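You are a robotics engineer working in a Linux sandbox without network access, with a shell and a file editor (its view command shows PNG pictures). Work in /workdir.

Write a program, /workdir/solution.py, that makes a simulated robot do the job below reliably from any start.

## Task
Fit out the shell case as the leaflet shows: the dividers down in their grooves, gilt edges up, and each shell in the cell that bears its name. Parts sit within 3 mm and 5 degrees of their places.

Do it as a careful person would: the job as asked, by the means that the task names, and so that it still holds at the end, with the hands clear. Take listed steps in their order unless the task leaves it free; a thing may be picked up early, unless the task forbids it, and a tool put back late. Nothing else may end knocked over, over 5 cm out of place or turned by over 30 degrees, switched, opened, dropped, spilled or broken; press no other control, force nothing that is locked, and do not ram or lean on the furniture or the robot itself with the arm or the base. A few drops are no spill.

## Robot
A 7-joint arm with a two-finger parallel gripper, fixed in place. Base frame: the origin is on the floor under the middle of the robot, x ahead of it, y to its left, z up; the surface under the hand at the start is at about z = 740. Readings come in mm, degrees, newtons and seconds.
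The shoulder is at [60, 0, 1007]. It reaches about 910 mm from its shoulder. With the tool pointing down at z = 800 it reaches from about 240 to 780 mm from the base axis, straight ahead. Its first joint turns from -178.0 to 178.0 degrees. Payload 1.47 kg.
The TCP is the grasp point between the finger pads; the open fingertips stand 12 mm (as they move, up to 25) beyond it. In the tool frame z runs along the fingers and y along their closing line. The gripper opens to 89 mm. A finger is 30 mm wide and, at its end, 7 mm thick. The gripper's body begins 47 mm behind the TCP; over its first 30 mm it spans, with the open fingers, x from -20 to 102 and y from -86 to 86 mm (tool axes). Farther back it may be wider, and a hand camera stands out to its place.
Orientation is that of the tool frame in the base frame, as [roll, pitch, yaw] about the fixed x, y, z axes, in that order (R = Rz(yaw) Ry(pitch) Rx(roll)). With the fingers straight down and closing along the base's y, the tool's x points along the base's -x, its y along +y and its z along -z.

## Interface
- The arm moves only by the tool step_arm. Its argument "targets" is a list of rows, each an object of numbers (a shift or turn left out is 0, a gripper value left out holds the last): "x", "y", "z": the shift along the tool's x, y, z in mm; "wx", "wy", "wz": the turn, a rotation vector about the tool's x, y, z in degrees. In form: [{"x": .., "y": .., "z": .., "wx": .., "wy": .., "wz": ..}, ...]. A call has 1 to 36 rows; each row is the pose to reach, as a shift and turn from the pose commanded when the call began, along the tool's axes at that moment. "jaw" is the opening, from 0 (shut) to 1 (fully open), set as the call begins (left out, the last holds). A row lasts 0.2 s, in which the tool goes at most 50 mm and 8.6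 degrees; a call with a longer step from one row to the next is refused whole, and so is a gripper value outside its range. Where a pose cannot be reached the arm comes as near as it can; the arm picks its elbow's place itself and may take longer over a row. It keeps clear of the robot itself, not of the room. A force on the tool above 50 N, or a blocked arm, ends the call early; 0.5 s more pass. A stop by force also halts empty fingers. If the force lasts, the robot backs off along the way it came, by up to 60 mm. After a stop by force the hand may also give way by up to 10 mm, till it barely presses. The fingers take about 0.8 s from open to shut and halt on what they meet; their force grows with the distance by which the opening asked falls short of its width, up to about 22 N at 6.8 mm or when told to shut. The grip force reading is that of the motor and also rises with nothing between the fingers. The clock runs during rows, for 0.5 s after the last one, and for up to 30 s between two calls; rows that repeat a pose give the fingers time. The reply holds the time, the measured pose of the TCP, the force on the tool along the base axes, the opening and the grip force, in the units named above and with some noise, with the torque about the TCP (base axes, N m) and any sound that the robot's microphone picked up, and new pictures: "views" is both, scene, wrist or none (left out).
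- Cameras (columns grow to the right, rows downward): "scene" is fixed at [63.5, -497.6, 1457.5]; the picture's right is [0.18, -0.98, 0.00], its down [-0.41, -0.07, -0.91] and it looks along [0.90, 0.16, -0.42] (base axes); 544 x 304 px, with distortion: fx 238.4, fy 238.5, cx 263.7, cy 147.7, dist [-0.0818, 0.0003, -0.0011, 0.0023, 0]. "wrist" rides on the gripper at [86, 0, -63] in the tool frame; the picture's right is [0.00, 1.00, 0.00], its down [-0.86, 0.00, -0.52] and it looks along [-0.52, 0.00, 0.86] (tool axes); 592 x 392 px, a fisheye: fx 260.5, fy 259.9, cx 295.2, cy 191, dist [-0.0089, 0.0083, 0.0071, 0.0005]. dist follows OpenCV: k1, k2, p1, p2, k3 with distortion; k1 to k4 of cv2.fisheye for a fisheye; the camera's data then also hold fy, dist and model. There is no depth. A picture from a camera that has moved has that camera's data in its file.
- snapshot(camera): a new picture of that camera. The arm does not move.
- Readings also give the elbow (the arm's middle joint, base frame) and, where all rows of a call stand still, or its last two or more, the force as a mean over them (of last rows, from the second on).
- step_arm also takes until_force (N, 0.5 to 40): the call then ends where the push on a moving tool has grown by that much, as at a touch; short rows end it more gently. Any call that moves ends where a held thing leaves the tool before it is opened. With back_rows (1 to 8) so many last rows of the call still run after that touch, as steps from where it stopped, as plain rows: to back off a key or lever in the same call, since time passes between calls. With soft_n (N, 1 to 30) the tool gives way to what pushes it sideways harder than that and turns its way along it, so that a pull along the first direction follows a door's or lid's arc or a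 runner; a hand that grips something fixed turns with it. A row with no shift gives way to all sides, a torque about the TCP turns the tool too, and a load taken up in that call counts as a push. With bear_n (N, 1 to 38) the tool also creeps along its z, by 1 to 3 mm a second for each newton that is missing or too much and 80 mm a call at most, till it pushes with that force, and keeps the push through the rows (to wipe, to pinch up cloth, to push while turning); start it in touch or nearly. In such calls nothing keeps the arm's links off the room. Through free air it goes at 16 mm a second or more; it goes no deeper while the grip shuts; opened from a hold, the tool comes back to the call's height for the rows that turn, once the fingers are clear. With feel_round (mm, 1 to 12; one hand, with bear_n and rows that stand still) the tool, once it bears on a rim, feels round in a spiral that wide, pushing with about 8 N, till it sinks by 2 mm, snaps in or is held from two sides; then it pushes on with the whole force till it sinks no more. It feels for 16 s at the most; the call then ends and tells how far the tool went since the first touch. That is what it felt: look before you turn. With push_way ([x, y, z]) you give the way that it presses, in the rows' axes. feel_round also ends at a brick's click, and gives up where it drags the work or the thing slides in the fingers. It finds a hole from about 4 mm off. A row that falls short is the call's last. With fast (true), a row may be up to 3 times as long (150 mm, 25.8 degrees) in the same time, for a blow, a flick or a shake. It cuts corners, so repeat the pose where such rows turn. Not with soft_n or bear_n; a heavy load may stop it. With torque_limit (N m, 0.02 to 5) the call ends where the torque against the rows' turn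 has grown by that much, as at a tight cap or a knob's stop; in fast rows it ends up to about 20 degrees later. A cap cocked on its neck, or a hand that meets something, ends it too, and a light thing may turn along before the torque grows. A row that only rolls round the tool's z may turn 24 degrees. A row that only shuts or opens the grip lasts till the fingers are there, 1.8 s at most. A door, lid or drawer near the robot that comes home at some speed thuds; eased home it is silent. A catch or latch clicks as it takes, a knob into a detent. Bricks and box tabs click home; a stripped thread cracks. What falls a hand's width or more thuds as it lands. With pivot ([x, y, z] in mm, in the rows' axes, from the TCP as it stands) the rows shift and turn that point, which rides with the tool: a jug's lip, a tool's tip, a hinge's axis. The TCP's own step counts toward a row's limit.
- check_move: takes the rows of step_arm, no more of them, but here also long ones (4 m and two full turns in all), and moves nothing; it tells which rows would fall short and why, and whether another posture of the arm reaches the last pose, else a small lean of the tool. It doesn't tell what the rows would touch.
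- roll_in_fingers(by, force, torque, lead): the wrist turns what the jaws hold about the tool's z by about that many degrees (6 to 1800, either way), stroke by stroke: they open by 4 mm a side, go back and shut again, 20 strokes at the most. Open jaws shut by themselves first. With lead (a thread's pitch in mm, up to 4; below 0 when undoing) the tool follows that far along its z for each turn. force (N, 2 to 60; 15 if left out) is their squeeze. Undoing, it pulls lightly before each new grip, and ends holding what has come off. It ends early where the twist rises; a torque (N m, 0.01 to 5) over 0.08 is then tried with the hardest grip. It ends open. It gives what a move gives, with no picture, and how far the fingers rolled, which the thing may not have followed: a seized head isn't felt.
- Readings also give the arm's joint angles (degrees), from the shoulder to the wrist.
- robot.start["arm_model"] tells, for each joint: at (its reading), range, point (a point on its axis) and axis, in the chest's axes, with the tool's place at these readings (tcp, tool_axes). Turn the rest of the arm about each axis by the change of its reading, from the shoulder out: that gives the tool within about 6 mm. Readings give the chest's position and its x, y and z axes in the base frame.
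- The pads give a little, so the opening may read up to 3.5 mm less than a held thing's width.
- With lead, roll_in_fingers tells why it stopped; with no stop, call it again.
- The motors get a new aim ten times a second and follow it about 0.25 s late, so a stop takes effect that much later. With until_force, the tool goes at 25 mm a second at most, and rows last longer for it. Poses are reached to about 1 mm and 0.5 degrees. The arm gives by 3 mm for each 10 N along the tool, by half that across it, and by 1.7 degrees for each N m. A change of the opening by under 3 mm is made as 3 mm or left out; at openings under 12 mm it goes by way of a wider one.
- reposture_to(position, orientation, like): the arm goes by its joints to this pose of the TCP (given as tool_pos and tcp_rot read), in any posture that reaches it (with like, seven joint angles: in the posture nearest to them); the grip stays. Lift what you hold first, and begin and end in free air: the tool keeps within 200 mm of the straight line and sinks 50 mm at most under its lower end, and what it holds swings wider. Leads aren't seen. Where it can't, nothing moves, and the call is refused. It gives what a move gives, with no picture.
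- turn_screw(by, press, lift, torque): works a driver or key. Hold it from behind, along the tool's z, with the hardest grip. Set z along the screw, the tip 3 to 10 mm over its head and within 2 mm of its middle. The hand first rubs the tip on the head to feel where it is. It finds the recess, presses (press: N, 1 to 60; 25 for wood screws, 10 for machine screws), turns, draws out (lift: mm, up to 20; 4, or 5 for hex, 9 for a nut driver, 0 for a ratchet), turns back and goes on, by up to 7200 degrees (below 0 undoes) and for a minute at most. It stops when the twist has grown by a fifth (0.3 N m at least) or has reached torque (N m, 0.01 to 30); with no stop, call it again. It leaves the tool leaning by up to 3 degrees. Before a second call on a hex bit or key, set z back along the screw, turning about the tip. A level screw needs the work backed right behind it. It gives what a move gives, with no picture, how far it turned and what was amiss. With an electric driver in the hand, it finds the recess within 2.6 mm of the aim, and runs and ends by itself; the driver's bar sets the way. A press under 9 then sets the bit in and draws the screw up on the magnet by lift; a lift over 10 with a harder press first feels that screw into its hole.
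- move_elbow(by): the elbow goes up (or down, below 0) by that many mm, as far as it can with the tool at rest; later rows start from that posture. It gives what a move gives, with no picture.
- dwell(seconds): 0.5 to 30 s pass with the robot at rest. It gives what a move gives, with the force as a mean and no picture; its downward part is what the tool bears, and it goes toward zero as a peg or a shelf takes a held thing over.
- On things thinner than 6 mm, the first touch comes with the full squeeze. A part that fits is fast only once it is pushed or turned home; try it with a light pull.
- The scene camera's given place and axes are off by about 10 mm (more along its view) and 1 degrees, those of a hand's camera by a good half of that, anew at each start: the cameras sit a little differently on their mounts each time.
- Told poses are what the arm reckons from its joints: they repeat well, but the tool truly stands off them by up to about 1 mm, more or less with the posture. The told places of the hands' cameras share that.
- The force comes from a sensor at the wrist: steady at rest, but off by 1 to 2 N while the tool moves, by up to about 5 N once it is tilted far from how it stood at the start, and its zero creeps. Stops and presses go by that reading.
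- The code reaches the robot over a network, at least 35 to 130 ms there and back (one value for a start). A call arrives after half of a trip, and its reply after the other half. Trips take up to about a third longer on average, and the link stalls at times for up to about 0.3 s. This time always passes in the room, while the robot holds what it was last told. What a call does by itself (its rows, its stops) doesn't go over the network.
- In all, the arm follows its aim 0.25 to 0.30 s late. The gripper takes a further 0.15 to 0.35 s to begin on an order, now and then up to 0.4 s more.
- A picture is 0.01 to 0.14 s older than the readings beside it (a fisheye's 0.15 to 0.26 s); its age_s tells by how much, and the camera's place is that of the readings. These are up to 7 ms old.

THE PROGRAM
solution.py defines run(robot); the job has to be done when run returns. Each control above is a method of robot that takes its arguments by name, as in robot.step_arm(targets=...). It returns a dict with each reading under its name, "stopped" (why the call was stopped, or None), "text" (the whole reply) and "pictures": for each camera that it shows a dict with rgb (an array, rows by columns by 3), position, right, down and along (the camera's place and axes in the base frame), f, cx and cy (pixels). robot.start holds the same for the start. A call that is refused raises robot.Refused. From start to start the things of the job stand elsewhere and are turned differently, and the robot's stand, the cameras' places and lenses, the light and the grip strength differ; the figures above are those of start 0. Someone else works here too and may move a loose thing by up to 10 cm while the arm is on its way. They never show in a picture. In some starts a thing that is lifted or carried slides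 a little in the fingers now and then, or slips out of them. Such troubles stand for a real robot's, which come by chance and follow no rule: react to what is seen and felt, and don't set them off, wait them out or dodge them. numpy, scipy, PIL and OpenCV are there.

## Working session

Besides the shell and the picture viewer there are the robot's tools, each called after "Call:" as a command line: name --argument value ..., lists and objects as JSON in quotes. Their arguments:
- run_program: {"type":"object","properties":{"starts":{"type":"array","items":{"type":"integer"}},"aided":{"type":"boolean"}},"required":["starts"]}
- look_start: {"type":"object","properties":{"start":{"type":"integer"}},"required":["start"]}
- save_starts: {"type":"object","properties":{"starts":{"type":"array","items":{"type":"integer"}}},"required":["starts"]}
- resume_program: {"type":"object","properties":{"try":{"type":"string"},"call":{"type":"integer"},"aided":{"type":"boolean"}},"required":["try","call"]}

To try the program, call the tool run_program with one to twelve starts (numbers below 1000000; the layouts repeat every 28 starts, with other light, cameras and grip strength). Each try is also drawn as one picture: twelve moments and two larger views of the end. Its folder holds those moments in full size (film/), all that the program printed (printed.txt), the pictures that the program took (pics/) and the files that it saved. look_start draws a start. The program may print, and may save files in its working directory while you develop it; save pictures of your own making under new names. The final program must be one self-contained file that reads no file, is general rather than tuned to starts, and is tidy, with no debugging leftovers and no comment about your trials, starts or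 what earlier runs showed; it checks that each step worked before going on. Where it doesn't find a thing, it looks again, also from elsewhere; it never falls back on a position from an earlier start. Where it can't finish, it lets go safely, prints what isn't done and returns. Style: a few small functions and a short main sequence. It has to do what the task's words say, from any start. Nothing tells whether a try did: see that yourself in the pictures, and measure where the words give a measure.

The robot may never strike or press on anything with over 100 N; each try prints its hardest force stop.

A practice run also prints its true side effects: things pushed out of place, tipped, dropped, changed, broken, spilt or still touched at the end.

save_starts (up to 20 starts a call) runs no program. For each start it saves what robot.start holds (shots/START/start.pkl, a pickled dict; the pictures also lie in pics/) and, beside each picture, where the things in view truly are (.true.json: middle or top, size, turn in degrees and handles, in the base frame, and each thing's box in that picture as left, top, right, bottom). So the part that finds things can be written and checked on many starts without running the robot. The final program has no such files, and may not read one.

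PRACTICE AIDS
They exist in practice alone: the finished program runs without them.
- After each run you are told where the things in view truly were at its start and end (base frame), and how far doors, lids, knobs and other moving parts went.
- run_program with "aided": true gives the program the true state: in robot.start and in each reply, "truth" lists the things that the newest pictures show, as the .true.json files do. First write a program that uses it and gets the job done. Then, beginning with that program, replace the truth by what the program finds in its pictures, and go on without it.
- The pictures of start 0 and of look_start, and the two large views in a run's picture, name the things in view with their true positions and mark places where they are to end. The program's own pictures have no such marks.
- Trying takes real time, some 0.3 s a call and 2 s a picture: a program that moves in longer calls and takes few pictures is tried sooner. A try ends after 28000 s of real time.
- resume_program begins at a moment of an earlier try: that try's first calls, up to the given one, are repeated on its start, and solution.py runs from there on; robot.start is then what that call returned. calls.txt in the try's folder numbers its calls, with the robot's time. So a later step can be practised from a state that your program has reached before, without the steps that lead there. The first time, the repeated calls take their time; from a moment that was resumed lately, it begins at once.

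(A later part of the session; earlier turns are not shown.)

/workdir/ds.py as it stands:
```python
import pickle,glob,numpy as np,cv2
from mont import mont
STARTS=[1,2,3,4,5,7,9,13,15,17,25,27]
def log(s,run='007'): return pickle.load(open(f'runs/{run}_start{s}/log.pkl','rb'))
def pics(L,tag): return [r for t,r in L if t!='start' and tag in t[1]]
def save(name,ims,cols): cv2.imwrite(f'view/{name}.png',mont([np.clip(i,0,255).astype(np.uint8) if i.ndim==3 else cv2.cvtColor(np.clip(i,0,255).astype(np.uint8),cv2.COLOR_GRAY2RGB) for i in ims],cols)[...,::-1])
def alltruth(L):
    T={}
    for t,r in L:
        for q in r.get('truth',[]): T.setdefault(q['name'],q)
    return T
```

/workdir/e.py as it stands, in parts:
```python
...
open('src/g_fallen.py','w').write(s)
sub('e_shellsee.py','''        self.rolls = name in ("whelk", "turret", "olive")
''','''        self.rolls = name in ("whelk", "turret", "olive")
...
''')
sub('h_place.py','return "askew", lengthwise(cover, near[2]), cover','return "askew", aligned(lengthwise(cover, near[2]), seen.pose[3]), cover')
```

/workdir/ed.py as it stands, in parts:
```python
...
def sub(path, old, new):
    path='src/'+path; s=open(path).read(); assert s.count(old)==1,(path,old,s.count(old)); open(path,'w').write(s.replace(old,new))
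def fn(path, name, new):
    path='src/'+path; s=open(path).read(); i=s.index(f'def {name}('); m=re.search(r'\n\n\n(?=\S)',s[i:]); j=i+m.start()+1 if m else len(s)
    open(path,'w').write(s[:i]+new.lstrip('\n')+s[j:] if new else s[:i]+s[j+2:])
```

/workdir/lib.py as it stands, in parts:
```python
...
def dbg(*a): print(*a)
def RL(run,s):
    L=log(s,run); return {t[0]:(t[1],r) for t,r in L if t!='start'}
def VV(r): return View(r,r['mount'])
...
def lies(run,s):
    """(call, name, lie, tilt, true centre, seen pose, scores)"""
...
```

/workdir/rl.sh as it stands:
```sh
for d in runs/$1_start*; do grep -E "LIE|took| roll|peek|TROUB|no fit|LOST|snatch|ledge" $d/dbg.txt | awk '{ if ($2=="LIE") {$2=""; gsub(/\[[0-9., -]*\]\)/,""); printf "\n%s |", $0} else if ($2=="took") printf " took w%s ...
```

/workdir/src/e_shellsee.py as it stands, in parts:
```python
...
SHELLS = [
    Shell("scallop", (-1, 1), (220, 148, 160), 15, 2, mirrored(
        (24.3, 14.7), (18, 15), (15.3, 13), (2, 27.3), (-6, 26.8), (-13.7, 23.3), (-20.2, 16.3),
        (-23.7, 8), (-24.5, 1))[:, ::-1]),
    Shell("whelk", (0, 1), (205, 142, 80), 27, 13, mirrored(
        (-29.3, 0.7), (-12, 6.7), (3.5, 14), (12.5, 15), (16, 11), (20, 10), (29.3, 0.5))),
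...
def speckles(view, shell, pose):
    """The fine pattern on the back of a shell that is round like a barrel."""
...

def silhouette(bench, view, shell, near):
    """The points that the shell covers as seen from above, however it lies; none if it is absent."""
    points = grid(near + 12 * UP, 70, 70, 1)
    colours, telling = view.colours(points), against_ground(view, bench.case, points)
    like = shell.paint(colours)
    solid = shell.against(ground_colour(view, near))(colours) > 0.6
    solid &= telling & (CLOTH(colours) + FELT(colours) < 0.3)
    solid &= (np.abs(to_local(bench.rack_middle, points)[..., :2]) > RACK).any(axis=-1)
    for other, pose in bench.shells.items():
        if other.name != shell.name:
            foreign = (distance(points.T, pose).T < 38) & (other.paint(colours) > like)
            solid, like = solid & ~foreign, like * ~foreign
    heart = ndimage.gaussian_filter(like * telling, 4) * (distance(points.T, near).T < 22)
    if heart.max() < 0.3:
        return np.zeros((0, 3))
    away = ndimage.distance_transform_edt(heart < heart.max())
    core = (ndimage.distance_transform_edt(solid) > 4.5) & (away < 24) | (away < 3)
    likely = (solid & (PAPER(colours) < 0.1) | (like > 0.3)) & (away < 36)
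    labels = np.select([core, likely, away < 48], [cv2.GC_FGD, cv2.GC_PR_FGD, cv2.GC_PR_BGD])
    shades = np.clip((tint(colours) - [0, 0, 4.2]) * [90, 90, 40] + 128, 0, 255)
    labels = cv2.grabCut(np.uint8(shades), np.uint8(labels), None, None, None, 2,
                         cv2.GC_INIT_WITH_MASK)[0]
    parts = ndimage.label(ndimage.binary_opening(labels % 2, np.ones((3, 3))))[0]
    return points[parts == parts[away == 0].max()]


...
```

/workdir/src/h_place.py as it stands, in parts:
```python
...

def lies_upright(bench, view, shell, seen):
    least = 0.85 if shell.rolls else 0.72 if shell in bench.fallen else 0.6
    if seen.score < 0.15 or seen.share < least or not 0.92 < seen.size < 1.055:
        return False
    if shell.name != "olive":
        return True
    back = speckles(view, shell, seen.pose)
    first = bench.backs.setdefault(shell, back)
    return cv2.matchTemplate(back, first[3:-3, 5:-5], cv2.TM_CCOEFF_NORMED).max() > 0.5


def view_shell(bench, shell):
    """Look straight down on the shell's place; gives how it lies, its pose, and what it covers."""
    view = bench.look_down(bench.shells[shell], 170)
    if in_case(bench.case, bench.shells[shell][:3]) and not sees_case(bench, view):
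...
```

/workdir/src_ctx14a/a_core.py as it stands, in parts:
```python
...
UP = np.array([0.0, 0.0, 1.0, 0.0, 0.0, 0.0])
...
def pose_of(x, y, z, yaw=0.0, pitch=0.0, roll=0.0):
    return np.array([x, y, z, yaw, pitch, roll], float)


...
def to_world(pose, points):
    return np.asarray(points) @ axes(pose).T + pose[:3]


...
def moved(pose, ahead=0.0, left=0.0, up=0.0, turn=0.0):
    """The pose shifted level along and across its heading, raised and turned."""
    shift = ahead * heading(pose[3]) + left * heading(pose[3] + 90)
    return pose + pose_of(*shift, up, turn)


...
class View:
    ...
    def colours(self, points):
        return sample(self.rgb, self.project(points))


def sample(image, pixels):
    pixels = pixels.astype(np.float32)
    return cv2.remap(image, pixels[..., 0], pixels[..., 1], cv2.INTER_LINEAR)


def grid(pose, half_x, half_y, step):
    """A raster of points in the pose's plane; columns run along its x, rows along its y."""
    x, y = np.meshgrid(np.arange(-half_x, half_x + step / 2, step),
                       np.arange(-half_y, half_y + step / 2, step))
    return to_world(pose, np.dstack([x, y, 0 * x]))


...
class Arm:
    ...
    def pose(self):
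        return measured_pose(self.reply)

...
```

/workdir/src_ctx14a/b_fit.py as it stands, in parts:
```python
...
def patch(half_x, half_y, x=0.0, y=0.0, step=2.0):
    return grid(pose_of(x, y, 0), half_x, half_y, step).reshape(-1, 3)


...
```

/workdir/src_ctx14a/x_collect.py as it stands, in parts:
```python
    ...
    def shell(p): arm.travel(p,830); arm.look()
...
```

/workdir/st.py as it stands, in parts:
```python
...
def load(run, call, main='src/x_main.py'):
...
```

```bash
cd /workdir && sh rl.sh 070 | cut -c1-220
```

```text
248  whelk upright (0,  err [ 0.1 -0.3] 0 | L  | took w29.8 g27.6 gr-0.0 | ledge 759.0], 0) 36.0 | took w58.5 g57.5 gr-0.7 | over 784.0], 70) 57.5 |
300  whelk askew (90,  err [-1.8 -0.8] 2 | L  | took w29.8 g26.5 gr-0.1 | ledge 756.0], 90) 34.4 | took w58.5 g56.0 gr-0.7 | over 780.0], 160) 56.0 |
355  whelk upright (162,  err [-0. -0.2] 0 | L  | took w29.8 g27.6 gr-0.1 | ledge 755.0], 162) 36.0 | took w58.5 g56.0 gr-0.7 | over 783.0], 109) 55.6 |
406  whelk askew (90,  err [-1.5 1.7] -4 | L  | took w29.8 g26.7 gr-0.0 | ledge 756.0], 90) 34.4 | took w58.5 g56.4 gr-0.6 | over 783.0], 20) 54.7 |
462  whelk upright (0,  err [-0.4 -0.3] 0 | L  | took w29.8 g27.6 gr0.1 | ledge 759.0], 0) 36.0 | took w58.5 g57.5 gr-0.6 | over 784.0], 70) 57.5 |
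516  whelk askew (51,  err [ 0.6 -1. ] 3 | L  | took w29.8 g29.3 gr-0.0 | ledge 761.0], 51) 37.7 | took w58.5 g57.5 gr-0.9 | over 782.0], 121) 57.5 |
569  whelk askew (132,  err [-1.8 -1.5] -1 | L  | took w29.8 g28.4 gr-0.0 | ledge 755.0], 132) 36.8 | took w58.5 g56.8 gr-0.6 | over 781.0], 153) 56.8 |
623  whelk askew (132,  err [-1.6 0.7] -1 | L  | took w29.8 g28.4 gr-0.0 | ledge 755.0], 132) 36.8 | took w58.5 g56.0 gr-0.7 | over 783.0], 65) 56.0 |
682  turret upright (0,  err [-0.8 0.2] 1 | L  | took w17.4 g16.4 gr-0.0 | ledge 755.0], 0) 23.7 | took w63.0 g60.3 gr0.0 | over 780.0], 70) 59.2 |
735  turret askew (90,  err [ 1.5 -0.7] -3 | L  | took w17.4 g17.6 gr-0.0 | ledge 752.0], 90) 25.2 | took w63.0 g62.9 gr0.0 | over 781.0], 160) 62.9 |
791  turret upright (171,  err [ 0.7 -0.2] 0 | L  | took w17.4 g16.8 gr-0.1 | ledge 752.0], 171) 24.8 | took w63.0 g61.6 gr-0.4 | over 782.0], 110) 61.6 |
844  turret askew (90,  err [2.1 0.4] 3 | L  | took w17.4 g17.6 gr-0.1 | ledge 752.0], 90) 25.6 | took w63.0 g62.9 gr-0.4 | LOST 1477.2 right_shell>roll_over>travel [603.   73.2 848.2  73.6  48.4   0 | TROUBLE the arm st
901  turret askew (71,  err [2.1 0.7] 4 | L  | took w17.4 g19.6 gr-0.0 | ledge 752.0], 90) 25.6 | took w63.0 g62.0 gr-0.7 | over 783.0], 20) 62.0 |
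953  turret upright (0,  err [0.4 0.6] -1 | L  | took w17.4 g16.8 gr0.1 | ledge 755.0], 0) 25.2 | took w63.0 g60.3 gr-0.2 | over 782.0], 70) 58.8 |
1005  turret askew (90,  err [ 2.6 -1. ] -3 | L  | took w17.4 g18.1 gr0.1 | ledge 752.0], 90) 26.5 | took w63.0 g62.0 gr-0.4 | over 779.0], 163) 62.0 |
1059  turret upright (171,  err [1. 0.4] 0 | L  | took w17.4 g17.2 gr0.1 | ledge 752.0], 171) 24.8 | took w63.0 g62.4 gr-0.4 | over 781.0], 110) 62.4 |

236  whelk upright (0,  err [0.3 0.3] 0 | L  | took w29.8 g27.7 gr0.3 | ledge 759.0], 0) 36.4 | took w58.5 g57.7 gr-0.8 | over 783.0], 70) 57.7 |
289  whelk askew (90,  err [-0.8 -1.4] 1 | L  | took w29.8 g26.9 gr0.1 | ledge 756.0], 90) 34.4 | took w58.5 g56.3 gr-0.6 | over 781.0], 160) 56.3 |
340  whelk upright (162,  err [0. 0.] -1 | L  | took w29.8 g27.7 gr0.1 | ledge 755.0], 162) 36.1 | took w58.5 g56.0 gr-0.5 | over 782.0], 109) 56.0 |
395  whelk askew (90,  err [-1.8 1.4] -3 | L  | took w29.8 g26.9 gr0.2 | ledge 756.0], 90) 34.4 | took w58.5 g56.0 gr-0.7 | over 782.0], 20) 56.0 |
449  whelk upright (0,  err [0.1 0.4] 0 | L  | took w29.8 g27.7 gr-0.0 | ledge 759.0], 0) 36.4 | took w58.5 g57.7 gr-0.5 | over 784.0], 70) 57.7 |
506  whelk askew (90,  err [-1.8 -1.1] 2 | L  | took w29.8 g26.9 gr0.1 | ledge 756.0], 90) 34.4 | took w58.5 g56.3 gr-0.5 | over 780.0], 159) 56.3 |
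557  whelk askew (162,  err [-1.2 -0.4] -1 | L  | took w29.8 g27.7 gr0.3 | ledge 755.0], 162) 36.4 | took w58.5 g56.8 gr-0.5 | over 782.0], 109) 56.8 |
614  whelk askew (90,  err [-1.6 1.6] -3 | L  | took w29.8 g26.9 gr-0.0 | ledge 756.0], 90) 34.4 | took w58.5 g56.0 gr-0.6 | over 783.0], 20) 56.0 |
672  turret upright (0,  err [ 0.4 -0.3] 0 | L  | took w17.4 g16.5 gr0.2 | ledge 755.0], 0) 24.4 | took w63.0 g60.8 gr-0.2 | over 781.0], 70) 58.8 |
722  turret askew (90,  err [ 1.5 -1.1] -4 | L  | took w17.4 g17.6 gr0.3 | ledge 752.0], 90) 26.3 | took w63.0 g61.6 gr-0.5 | over 781.0], 159) 61.6 |
772  turret upright (171,  err [-0.1 0. ] 1 | L  | took w17.4 g16.8 gr0.2 | ledge 752.0], 171) 25.2 | took w63.0 g61.9 gr-0.4 | over 780.0], 110) 61.9 |
823  turret askew (134,  err [1.3 1.5] 3 | L  | took w17.4 g18.8 gr0.1 | ledge 752.0], 134) 27.2 | took w63.0 g62.7 gr-0.1 | over 781.0], 65) 62.7 |
874  turret askew (90,  err [2.2 0.8] 3 | L  | took w17.4 g17.6 gr0.4 | ledge 752.0], 90) 25.5 | took w63.0 g62.4 gr-0.2 | over 783.0], 20) 62.4 |
924  turret upright (0,  err [-1.1 -0.1] 0 | L  | took w17.4 g16.5 gr0.3 | ledge 755.0], 0) 24.4 | took w63.0 g60.8 gr-0.4 | over 781.0], 70) 58.8 |
975  turret askew (90,  err [ 2.3 -0.1] -3 | L  | took w17.4 g17.1 gr0.3 | ledge 752.0], 90) 25.2 | took w63.0 g62.7 gr-0.3 | over 781.0], 160) 62.7 |
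1025  turret upright (171,  err [-0.3 0.8] 0 | L  | took w17.4 g16.8 gr0.3 | ledge 752.0], 171) 25.2 | took w63.0 g61.6 gr-0.3 | over 781.0], 110) 61.6 |
```

```bash
cd /workdir && cat > t.py <<'E'
from lib import *
import pickle
S={s.name:s for s in SHELLS}
rows=[]
for run,ss in (('069',(0,1)),('070',(0,1)),('061',(0,1,6,7,10,11,12,13)),('062',(0,1)),('067',(0,1)),('068',(0,1))):
  for s in ss:
    L=RL(run,s); ST=pickle.load(open(f'runs/{run}_start{s}/states.pkl','rb'))
    for k,name,lie,tilt,c,seen,sc in lies(run,s):
        if name in('whelk','turret','olive'):
            rows.append((run,s,k,name,lie,tilt,c,seen,sc,VV(L[k][1]),np.array(ST[k]['case'])))
pickle.dump(rows,open('slender.pkl','wb'))
import collections
print(collections.Counter((r[3],r[4],r[5]) for r in rows))
for name in ('whelk','turret'):
    ims=[]
    for cond in (lambda r:r[5]==0, lambda r:r[5]>150):
        rr=[r for r in rows if r[3]==name and cond(r)]
        rr=rr[::max(len(rr)//8,1)][:8]
        rr+=[rr[-1]]*(8-len(rr))
        for r in rr:
            p=pose_of(*r[7]); im=np.clip(r[9].colours(grid(p+S[name].level*1.4*UP,36,18,0.25)),0,255).astype(np.uint8)[::-1].copy()
            cv2.putText(im,f'{r[0]}/{r[1]}/{r[2]} {r[5]} {r[4][:2]}',(3,13),0,0.45,(255,255,255)); ims.append(im)
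    save(name,ims,4)
E
python t.py
```

```text
Counter({('whelk', 'askew', 90): 124, ('turret', 'askew', 90): 58, ('whelk', 'upright', 0): 41, ('olive', 'upright', 0): 37, ('olive', 'askew', 135): 33, ('turret', 'upright', 0): 31, ('olive', 'askew', 56): 23, ('olive', 'askew', 90): 20, ('turret', 'upright', 171): 18, ('turret', 'askew', 134): 18, ('olive', 'askew', 178): 17, ('whelk', 'askew', 132): 12, ('turret', 'askew', 71): 7, ('whelk', 'askew', 51): 4, ('turret', 'askew', 0): 4, ('whelk', 'askew', 0): 4, ('whelk', 'upright', 162): 3, ('whelk', 'askew', 162): 3, ('whelk', 'askew', 88): 2, ('turret', 'askew', 171): 1, ('olive', 'askew', 61): 1, ('whelk', 'askew', 41): 1, ('whelk', 'askew', 32): 1, ('whelk', 'askew', 64): 1, ('whelk', 'askew', 61): 1, ('turret', 'askew', 99): 1, ('turret', 'askew', 44): 1, ('whelk', 'askew', 35): 1})
```

View /workdir/view/whelk.png

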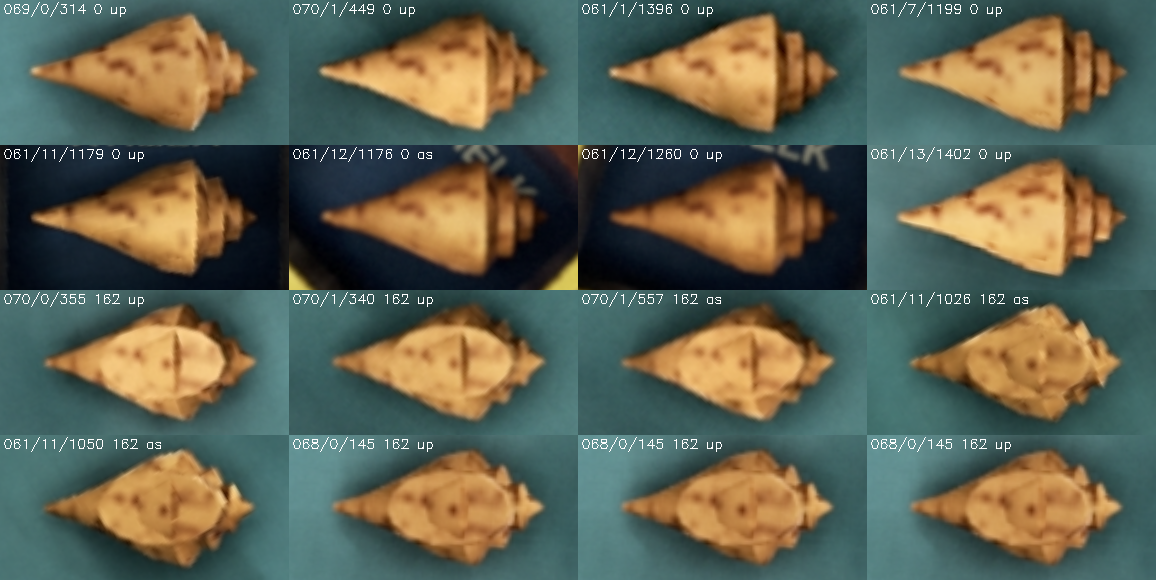

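View /workdir/view/turret.png

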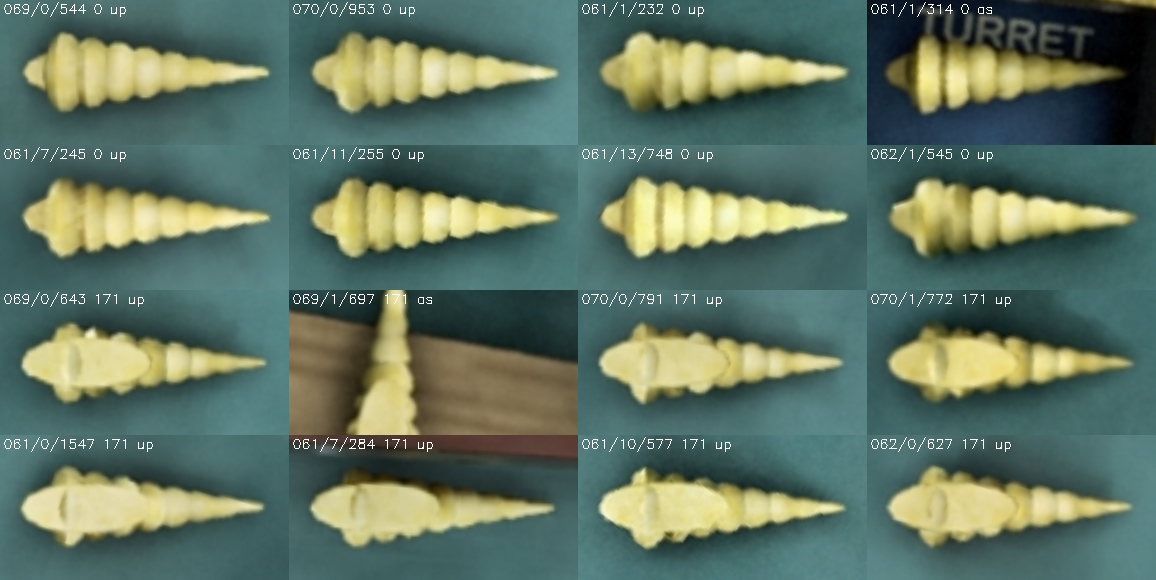

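```bash
cd /workdir && cat > t.py <<'E'
from lib import *
import pickle,re,os
S={s.name:s for s in SHELLS}
rows=[(r[3],r[5],r[9],pose_of(*r[7]),r[8],f'{r[0]}/{r[1]}/{r[2]}') for r in pickle.load(open('slender.pkl','rb')) if r[3]!='olive' and (r[5]==0 or r[5]>150) and r[8][1]>0.75]
for d in sorted(glob.glob('runs/059_start*')+glob.glob('runs/058_start*')+glob.glob('runs/057_start*')):
    run,s=d[5:8],int(d.split('start')[1]); L=RL(run,s)
    for l in open(d+'/dbg.txt'):
        m=re.match(r'(\d+)  see (whelk|turret) \[([\d., -]+)\] \[(.*)\]',l)
        if m and eval(m[3])[1]>0.85: rows.append((m[2],0,VV(L[int(m[1])][1]),pose_of(*map(float,m[4].split())),eval(m[3]),f'{run}/{s}/{m[1]}'))
def detail(view,shell,pose):
    dome = grid(np.zeros(6), 32, 32, 0.25)
    bulge = 1 - np.sum((dome[..., :2] / shell.outline[:, :2].max(axis=0)) ** 2, axis=-1)
    dome[..., 2] = shell.level+(shell.height - shell.level) * np.sqrt(np.maximum(bulge, 0))
    return np.log(view.colours(to_world(pose, dome))[..., 1] + 12)
D=[(n,t,detail(v,S[n],p),sc,tag) for n,t,v,p,sc,tag in rows]
pickle.dump(D,open('slender_d.pkl','wb'))
ims=[]
for n in('whelk','turret'):
    for up in (1,0):
        dd=[cv2.GaussianBlur(d[2],(0,0),1.5)-cv2.GaussianBlur(d[2],(0,0),8) for d in D if d[0]==n and (d[1]==0)==up]
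        sz=np.array([d[3] for d in D if d[0]==n and (d[1]==0)==up])
        print(n,up,len(dd),np.percentile(sz,[0,5,50,95,100],axis=0).T)
        ims.append(cv2.resize(128+500*np.mean(dd,0)[64:192][::-1],None,fx=2,fy=2))
save('avg',ims,2)
E
python t.py
```

```text
whelk 1 89 [[0.47 0.55 0.63 0.8  0.81]
 [0.82 0.89 0.99 1.   1.  ]
 [0.98 0.98 1.   1.03 1.04]]
whelk 0 6 [[0.53 0.56 0.69 0.74 0.76]
 [0.78 0.8  0.85 0.9  0.9 ]
 [0.95 0.95 0.96 0.97 0.97]]
turret 1 75 [[0.36 0.46 0.64 0.76 0.78]
 [0.77 0.96 1.   1.   1.  ]
 [0.95 0.96 0.98 1.01 1.03]]
turret 0 18 [[0.54 0.57 0.65 0.7  0.7 ]
 [0.9  0.91 0.95 0.98 0.98]
 [0.96 0.96 0.98 0.99 1.  ]]
```

View /workdir/view/avg.png

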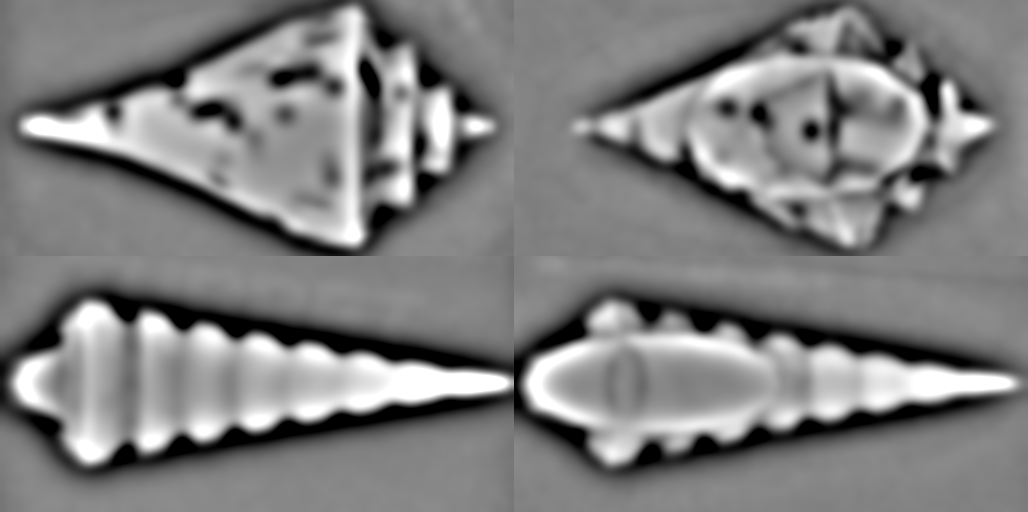

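```bash
cd /workdir && cat > t.py <<'E'
from lib import *
import pickle,re,os
S={s.name:s for s in SHELLS}
D=pickle.load(open('slender_d.pkl','rb'))
M={'whelk':[(-6.5,2),(-5,2.4),(-3,1.2),(3,6.2),(5,6.8),(9.9,5.1),(3.6,1.9)],'turret':[(x,y) for x in (-15.7,-9.5,-3.3) for y in (-4,-2,0,2,4)]}
M2={'whelk':[(-6.5,2),(-3,1.2),(3,6.2),(5,6.8),(9.9,5.1)],'turret':[(x,y) for x in (-9.5,-3.3) for y in (-3,0,3)]}
for MM in (M,M2):
 for wide in (4,8):
  for n in('whelk','turret'):
    out={0:[],1:[]}
    for d in D:
        if d[0]!=n: continue
        det=cv2.GaussianBlur(d[2],(0,0),1.5)-cv2.GaussianBlur(d[2],(0,0),wide)
        sh=patch(1.5,1.5*(n=='whelk'),step=0.3)[:,None,:2]
        sc=(-sample(det,(np.array(MM[n])+sh+32)*4)).mean(axis=1).max()
        out[d[1]==0].append(sc*1000)
    print(wide,n,'up',np.percentile(out[1],[0,3,10,50]),'down',np.percentile(out[0],[50,90,100]))
# turret: plain roughness
for n in ('turret',):
  for (x0,x1,y) in ((-13,-1,2),(-12,-2,3),(-13,-1,3.5)):
    out={0:[],1:[]}
    for d in D:
        if d[0]!=n: continue
        det=cv2.GaussianBlur(d[2],(0,0),1.5)
        pr=det[int(128-4*y):int(129+4*y),int(128+4*x0):int(129+4*x1)].mean(0)
        x=np.arange(len(pr)); pr=pr-np.polyval(np.polyfit(x,pr,2),x)
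        out[d[1]==0].append(pr.std()*1000)
    print(x0,x1,y,'up',np.percentile(out[1],[0,3,10,50]),'down',np.percentile(out[0],[50,90,100]))
E
python t.py
```

```text
4 whelk up [ 98.38 102.34 109.55 142.92] down [32.74 41.15 42.35]
4 turret up [-4.91 -0.27  3.09 15.1 ] down [-6.69 -1.83  0.96]
8 whelk up [162.15 175.74 190.37 246.95] down [39.44 69.28 77.96]
8 turret up [-47.08 -38.17 -30.18   3.71] down [-48.   -33.56 -32.99]
4 whelk up [101.56 108.12 116.3  154.08] down [58.32 73.72 75.34]
4 turret up [-7.18 -5.55  0.14 13.44] down [-4.32 -1.08  0.52]
8 whelk up [165.19 185.39 198.86 261.  ] down [ 67.37 118.52 127.03]
8 turret up [-63.6  -57.9  -45.8  -14.23] down [-50.44 -42.1  -33.36]
-13 -1 2 up [14.06 18.95 22.56 37.1 ] down [3.54 5.46 6.08]
-12 -2 3 up [15.34 18.28 20.51 34.72] down [2.75 4.17 5.36]
-13 -1 3.5 up [15.85 21.2  25.22 39.63] down [ 6.5   9.55 10.62]
```

```bash
cd /workdir && cat > t.py <<'E'
from lib import *
import pickle,re,os
D=pickle.load(open('slender_d.pkl','rb'))
res=[]
W=[(d[1]==0,cv2.GaussianBlur(d[2],(0,0),1.5)) for d in D if d[0]=='whelk']
for x in range(-16,20,1):
  for y in range(-9,10):
    out={0:[],1:[]}
    for up,det in W:
        pr=det[int(128+4*(y-1)):int(129+4*(y+1)),int(128+4*(x-5)):int(129+4*(x+5))].mean(0)
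        t=np.arange(len(pr)); out[up].append((pr-np.polyval(np.polyfit(t,pr,2),t)).std()*1000)
    res.append((min(out[1])/max(out[0]),x,y,min(out[1]),max(out[0])))
for r in sorted(res)[::-1][:8]: print(np.array(r))
E
python t.py
```

```text
[ 2.53  1.    5.   44.19 17.47]
[ 2.41  1.    6.   43.81 18.21]
[ 2.28  2.    6.   51.63 22.66]
[ 2.24  0.    5.   32.29 14.41]
[ 2.2   8.    8.   77.99 35.5 ]
[ 2.    0.    6.   29.94 14.94]
[  1.66 -15.     2.    75.9   45.69]
[  1.61 -16.     1.    70.47  43.84]
```

```bash
cd /workdir && python - <<'E'
from ed import *
sub('e_shellsee.py','''def silhouette(''','''def roughness(view, pose):
    """How much the shade varies along a short strip about this pose."""
    shade = np.log(view.colours(grid(pose, 5, 1.25, 0.25))[..., 1] + 12).mean(axis=0)
    steps = np.arange(len(shade))
    return np.std(shade - np.polyval(np.polyfit(steps, shade, 2), steps))


def silhouette(''')
fn('h_place.py','lies_upright','''def lies_upright(bench, view, shell, seen):
    """Whether the outline fits; a shell that rolls must also show the pattern of its back."""
    least = 0.85 if shell.rolls else 0.72 if shell in bench.fallen else 0.6
    if seen.score < 0.15 or seen.share < least or not 0.92 < seen.size < 1.055:
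        return False
    if shell.name == "olive":
        back = speckles(view, shell, seen.pose)
        first = bench.backs.setdefault(shell, back)
        return cv2.matchTemplate(back, first[3:-3, 5:-5], cv2.TM_CCOEFF_NORMED).max() > 0.5
    if shell.rolls and shell in bench.fallen:
        *strip, least = {"whelk": (1, 5.3, 26, 0.03), "turret": (-7, 0, 17, 0.012)}[shell.name]
        return roughness(view, moved(seen.pose, *strip)) > least
    return True
''')
E
cat > t.py <<'E'
from lib import *
import pickle,re,os
rows=[(r[3],r[5],r[9],pose_of(*r[7]),r[8],f'{r[0]}/{r[1]}/{r[2]}') for r in pickle.load(open('slender.pkl','rb')) if r[3]!='olive' and (r[5]==0 or r[5]>150) and r[8][1]>0.75]
for d in sorted(glob.glob('runs/059_start*')+glob.glob('runs/058_start*')+glob.glob('runs/057_start*')):
    run,s=d[5:8],int(d.split('start')[1]); L=RL(run,s)
    for l in open(d+'/dbg.txt'):
        m=re.match(r'(\d+)  see (whelk|turret) \[([\d., -]+)\] \[(.*)\]',l)
        if m and eval(m[3])[1]>0.85: rows.append((m[2],0,VV(L[int(m[1])][1]),pose_of(*map(float,m[4].split())),eval(m[3]),f'{run}/{s}/{m[1]}'))
for n,st in (('whelk',(1,5.3,26)),('turret',(-7,0,17))):
    for up in (1,0):
        print(n,up,np.percentile([1000*roughness(r[2],moved(r[3],*st)) for r in rows if r[0]==n and (r[1]==0)==up],[0,3,10,50,90,100]))
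for r in pickle.load(open('slender.pkl','rb')):
    if r[5]==0 and r[4]!='upright': print(r[:9])
E
python t.py
```

```text
whelk 1 [ 47.91  59.53  62.63  82.84  97.24 115.41]
whelk 0 [ 8.43  8.69  9.29 12.8  16.93 18.82]
turret 1 [14.11 16.06 20.14 38.19 68.24 86.29]
turret 0 [1.7  1.98 2.53 3.8  4.97 6.02]
('061', 1, 259, 'turret', 'askew', 0, [653.0, 203.0, 755.0], [651.1, 202.8, 746.7, 169.3], (0.57, 0.74, 1.01))
('061', 1, 276, 'turret', 'askew', 0, [653.0, 203.0, 755.0], [651.6, 202.6, 746.7, 169.3], (0.52, 0.74, 1.0))
('061', 1, 295, 'turret', 'askew', 0, [653.0, 203.0, 755.0], [652.2, 202.7, 746.7, 536.7], (0.55, 0.75, 1.0))
('061', 1, 314, 'turret', 'askew', 0, [654.0, 204.0, 755.0], [653.0, 203.3, 746.7, 179.9], (0.53, 0.77, 1.01))
('061', 10, 685, 'whelk', 'askew', 0, [604.0, 217.0, 787.0], [605.5, 226.4, 746.7, 625.5], (0.48, 0.65, 1.05))
('061', 12, 1109, 'whelk', 'askew', 0, [584.0, 88.0, 759.0], [583.8, 87.2, 746.7, 321.3], (0.63, 0.84, 1.02))
('061', 12, 1150, 'whelk', 'askew', 0, [579.0, 90.0, 759.0], [578.3, 89.8, 746.7, 312.4], (0.59, 0.83, 1.0))
('061', 12, 1176, 'whelk', 'askew', 0, [583.0, 100.0, 759.0], [582.4, 100.3, 746.7, 305.9], (0.61, 0.82, 1.01))
```

```bash
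cd /workdir && sed -i 's/(-7, 0, 17, 0.012)/(-7, 0, 17, 0.01)/' src/h_place.py; for s in 0 6 10 13; do echo == $s; sed -n '/DROP starfish/,/RESULT starfish/p' runs/061_start$s/dbg.txt | grep -v -E "spot|cover|TILT" | cut -c1-150 | head -42; done
```

```text
== 0
979 DROP starfish out cell [-0. -1.] off [  -6.7 -100.3] z 0 yaw 85 tilt 157
979 TROUBLE dropped
984  see starfish [0.0, 1.0, -0.0] [492.8 223.4 746.7 713.4]
984  back starfish [0.0, 0.21, 0.4] [500.9 212.1 746.7 385. ]
996  see starfish [0.67, 0.7, 1.08] [619.1 206.3 740.  392.6]
996  back starfish [0.65, 0.72, 1.0] [619.  206.  740.  392.5]
996 LIE starfish back (157, [616.0, 208.0, 747.0])
1005 TROUBLE the fingers did not get the starfish
1006 LOST 1580.0 attempt>let_go>withdraw [627.3 199.6 790.6 -39.2 -33.1   0.2] gap 42.8
1011  see starfish [0.75, 0.7, 1.07] [614.4 204.7 740.  601. ]
1011  back starfish [0.72, 0.72, 0.99] [614.7 204.5 740.  384.9]
1011 LIE starfish back (157, [612.0, 207.0, 747.0])
1020 TROUBLE the fingers did not get the starfish
1021 LOST 1609.8 attempt>let_go>withdraw [621.7 197.3 790.2 -46.9 -33.1  -0. ] gap 43.5
1026  see starfish [0.76, 0.69, 1.07] [609.1 203.7 740.  449.6]
1026  back starfish [0.71, 0.69, 0.99] [609.4 203.5 740.  377.6]
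1026 LIE starfish askew (157, [607.0, 206.0, 747.0])
1034   roll starfish w 46.8 got 15.3 ground -1.2
1036 LOST 1632.3 place_shell>right_shell>roll_over [609.8 200.2 781.2   1.1  -0.1  31.2] gap 0.0
1036 TROUBLE the arm stopped on its way: stopped in row 8: the held thing left the tool; the commanded pose is now the measured one
1037 RESULT starfish FAILED the arm stopped on its way: stopped in row 8: the held thing left the tool; the commanded pose is now the measured one (15
== 6
1113 DROP starfish out cell [ 0. -1.] off [  27.5 -112.3] z 1 yaw 53 tilt 157
1113 TROUBLE dropped
1120  see starfish [0.0, 0.69, 0.84] [508.6 204.8 746.7 648.6]
1120  back starfish [0.0, 0.48, 0.45] [493.7 167.9 746.7 650.4]
1132  see starfish [0.53, 0.62, 1.06] [412.9 180.6 740.  396.2]
1132  back starfish [0.51, 0.68, 0.99] [412.8 180.3 740.  252.3]
1132 LIE starfish askew (157, [416.0, 178.0, 748.0])
1140   roll starfish w 49.1 got 16.5 ground -1.2
1142 LOST 1907.2 place_shell>right_shell>roll_over [410.3 183.5 781.3  48.5  -0.1 -31.6] gap 0.0
1142 TROUBLE the arm stopped on its way: stopped in row 8: the held thing left the tool; the commanded pose is now the measured one
1150  see starfish [0.67, 0.65, 1.09] [399.  194.6 740.  565.3]
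1150  back starfish [0.64, 0.66, 1.02] [399.6 193.6 740.  349.3]
1154  see starfish [0.74, 0.68, 1.07] [399.9 194.1 740.  563.4]
1154  back starfish [0.71, 0.71, 1.0] [399.8 193.9 740.  347.3]
1154 LIE starfish back (157, [401.0, 193.0, 746.0])
1170   stand [-0.   0.1  3.8  0.2 -0.  -0.1] 52.9
1172   wall [-1.1  0.7 -0.3] [-1.  -0.2 -0.6]
1175 TROUBLE the fingers did not get the starfish
1181  see starfish [0.64, 0.96, 1.02] [459.8 272.2 740.  325.4]
1181 LIE starfish upright (0, [462.0, 271.0, 747.0])
1193   took starfish turn 36.0 pitch 0 w 52.3 open 62.3 gap 54.0 ground 0.2 [0.1, -1.3, 1.8]
1206  see starfish [0.8, 0.94, 1.03] [396.  283.5 740.  324.5]
1206 LIE starfish upright (0, [398.0, 282.0, 747.0])
1213   took starfish turn 90.0 pitch 0 w 49.7 open 59.7 gap 50.1 ground 0.2 [-1.2, 0.3, 1.7]
1219   laid drop 19.7 met 0.6 [-0.5, -0.5, -0.5] 50.1
1226  see starfish [0.49, 0.91, 1.02] [593.6 212.6 746.7 630.8]
1226 LIE starfish upright (0, [594.0, 210.0, 753.0])
1226 OFF starfish [-1.1  1.4] -0.6
1226 RESULT starfish ok (0, array([1.5, 1.7]), 0)
== 10
1036 DROP starfish in cell [1. 1.] off [ 0.1 18.2] z 21 yaw -159 tilt 67
1036 TROUBLE dropped
1041  see starfish [0.26, 0.2, 1.11] [646.3 173.8 746.7 498.5]
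1041  back starfish [0.27, 0.26, 1.09] [645.3 175.4 746.7 137. ]
1045  see starfish [0.52, 0.22, 1.0] [646.1 181.5 746.7 290.4]
1045  back starfish [0.5, 0.22, 0.97] [645.5 178.  746.7 363.5]
1045 LIE starfish askew (67, [645.0, 176.0, 768.0])
1055   snatch starfish tips 31 short 2.0 gap 42 least 0 got 10.9 True [-1.5  0.   2.1]
1067  see starfish [0.78, 0.71, 1.07] [643.4  52.8 740.  324.2]
1067  back starfish [0.77, 0.74, 0.99] [644.1  52.4 740.  468.3]
1071  see starfish [0.81, 0.71, 1.05] [644.2  52.8 740.  684. ]
1071  back starfish [0.78, 0.72, 0.97] [644.   52.4 740.  468. ]
1071 LIE starfish back (157, [644.0, 53.0, 746.0])
1083   took starfish turn 126.0 pitch 0 w 49.7 open 56.7 gap 48.9 ground 0.2 [1.7, -0.4, 0.6]
1094  see starfish [0.81, 0.68, 1.05] [618.4 -47.6 740.  683. ]
1094  back starfish [0.8, 0.71, 0.98] [618.  -47.9 740.  467.1]
1094 LIE starfish back (157, [618.0, -47.0, 746.0])
1105 LOST 1799.6 right_shell>turn_over>travel [ 614.7  -56.2  820.  -108.9  -33.     0. ] gap 43.2
1105 TROUBLE the arm stopped on its way: stopped in row 3: the held thing left the tool; the commanded pose is now the measured one
1111  see starfish [0.78, 0.61, 1.03] [622.8 -48.2 740.  259.5]
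1111  back starfish [0.75, 0.64, 0.96] [622.  -49.  740.  115.5]
1115  see starfish [0.81, 0.71, 1.05] [622.3 -48.9 740.  331.8]
1115  back starfish [0.79, 0.72, 0.98] [622.  -49.2 740.  475.8]
1115 LIE starfish back (157, [622.0, -49.0, 746.0])
1126 LOST 1837.0 right_shell>turn_over>travel [ 621.   -57.9  828.7 -100.2  -33.1    0. ] gap 43.2
1126 TROUBLE the arm stopped on its way: stopped in row 3: the held thing left the tool; the commanded pose is now the measured one
1132  see starfish [0.79, 0.65, 1.03] [627.8 -45.5 740.  277.8]
1132  back starfish [0.76, 0.65, 0.95] [627.1 -46.6 740.  133.8]
1136  see starfish [0.78, 0.71, 1.06] [627.6 -46.4 740.  350.2]
1136  back starfish [0.75, 0.72, 0.98] [627.3 -46.7 740.  134.2]
1136 LIE starfish back (157, [627.0, -46.0, 746.0])
1152   stand [ 0.2 -0.2  0.9 -0.1 -0.1  0.3] 54.1
1154   wall [-2.4 -0.1 -0.2] [ 0.7  0.  -1.8]
1157 TROUBLE the fingers did not get the starfish
1158 RESULT starfish FAILED the fingers did not get the starfish (0, array([ -29.9, -128.5]), 54)
== 13
1017 DROP starfish in cell [-1.  1.] off [24.9 15.9] z 24 yaw 22 tilt 97
1017 TROUBLE dropped
1024  see starfish [0.02, 0.24, 1.42] [524.4 178.2 746.7 357.9]
1024  back starfish [0.09, 0.29, 1.25] [524.7 177.5 746.7 365.6]
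1036  see starfish [0.39, 0.3, 1.01] [529.8 182.1 746.7 226.1]
1036  back starfish [0.36, 0.35, 0.94] [529.5 181.8 746.7 154.1]
1036 LIE starfish askew (97, [519.0, 176.0, 771.0])
1046   snatch starfish tips 30 short 0.4 gap 31 least 1 got 10.9 True [1.6 2.1 2.6]
1058  see starfish [0.75, 0.75, 1.08] [488.   84.7 740.  552.1]
1058  back starfish [0.71, 0.75, 1.0] [488.5  84.1 740.  408. ]
1058 LIE starfish back (157, [484.0, 85.0, 747.0])
1068 LOST 1818.2 turn_over>close_on>open_to [489.   71.7 769.2 -95.9 -32.8   0.6] gap 43.5
1068 TROUBLE the fingers did not get the starfish
1074  see starfish [0.72, 0.71, 1.06] [496.8  87.1 740.  489.2]
1074  back starfish [0.7, 0.74, 0.99] [496.4  87.  740.  417.2]
1074 LIE starfish back (157, [492.0, 87.0, 747.0])
1084 TROUBLE the fingers did not get the starfish
1090  see starfish [0.75, 0.71, 1.06] [501.   90.9 740.  496.8]
1090  back starfish [0.72, 0.72, 0.99] [500.8  90.7 740.  424.8]
1090 LIE starfish back (157, [497.0, 90.0, 747.0])
1099 TROUBLE the fingers did not get the starfish
1100 RESULT starfish FAILED the fingers did not get the starfish (157, array([-33.6, 177.1]), 23)
```

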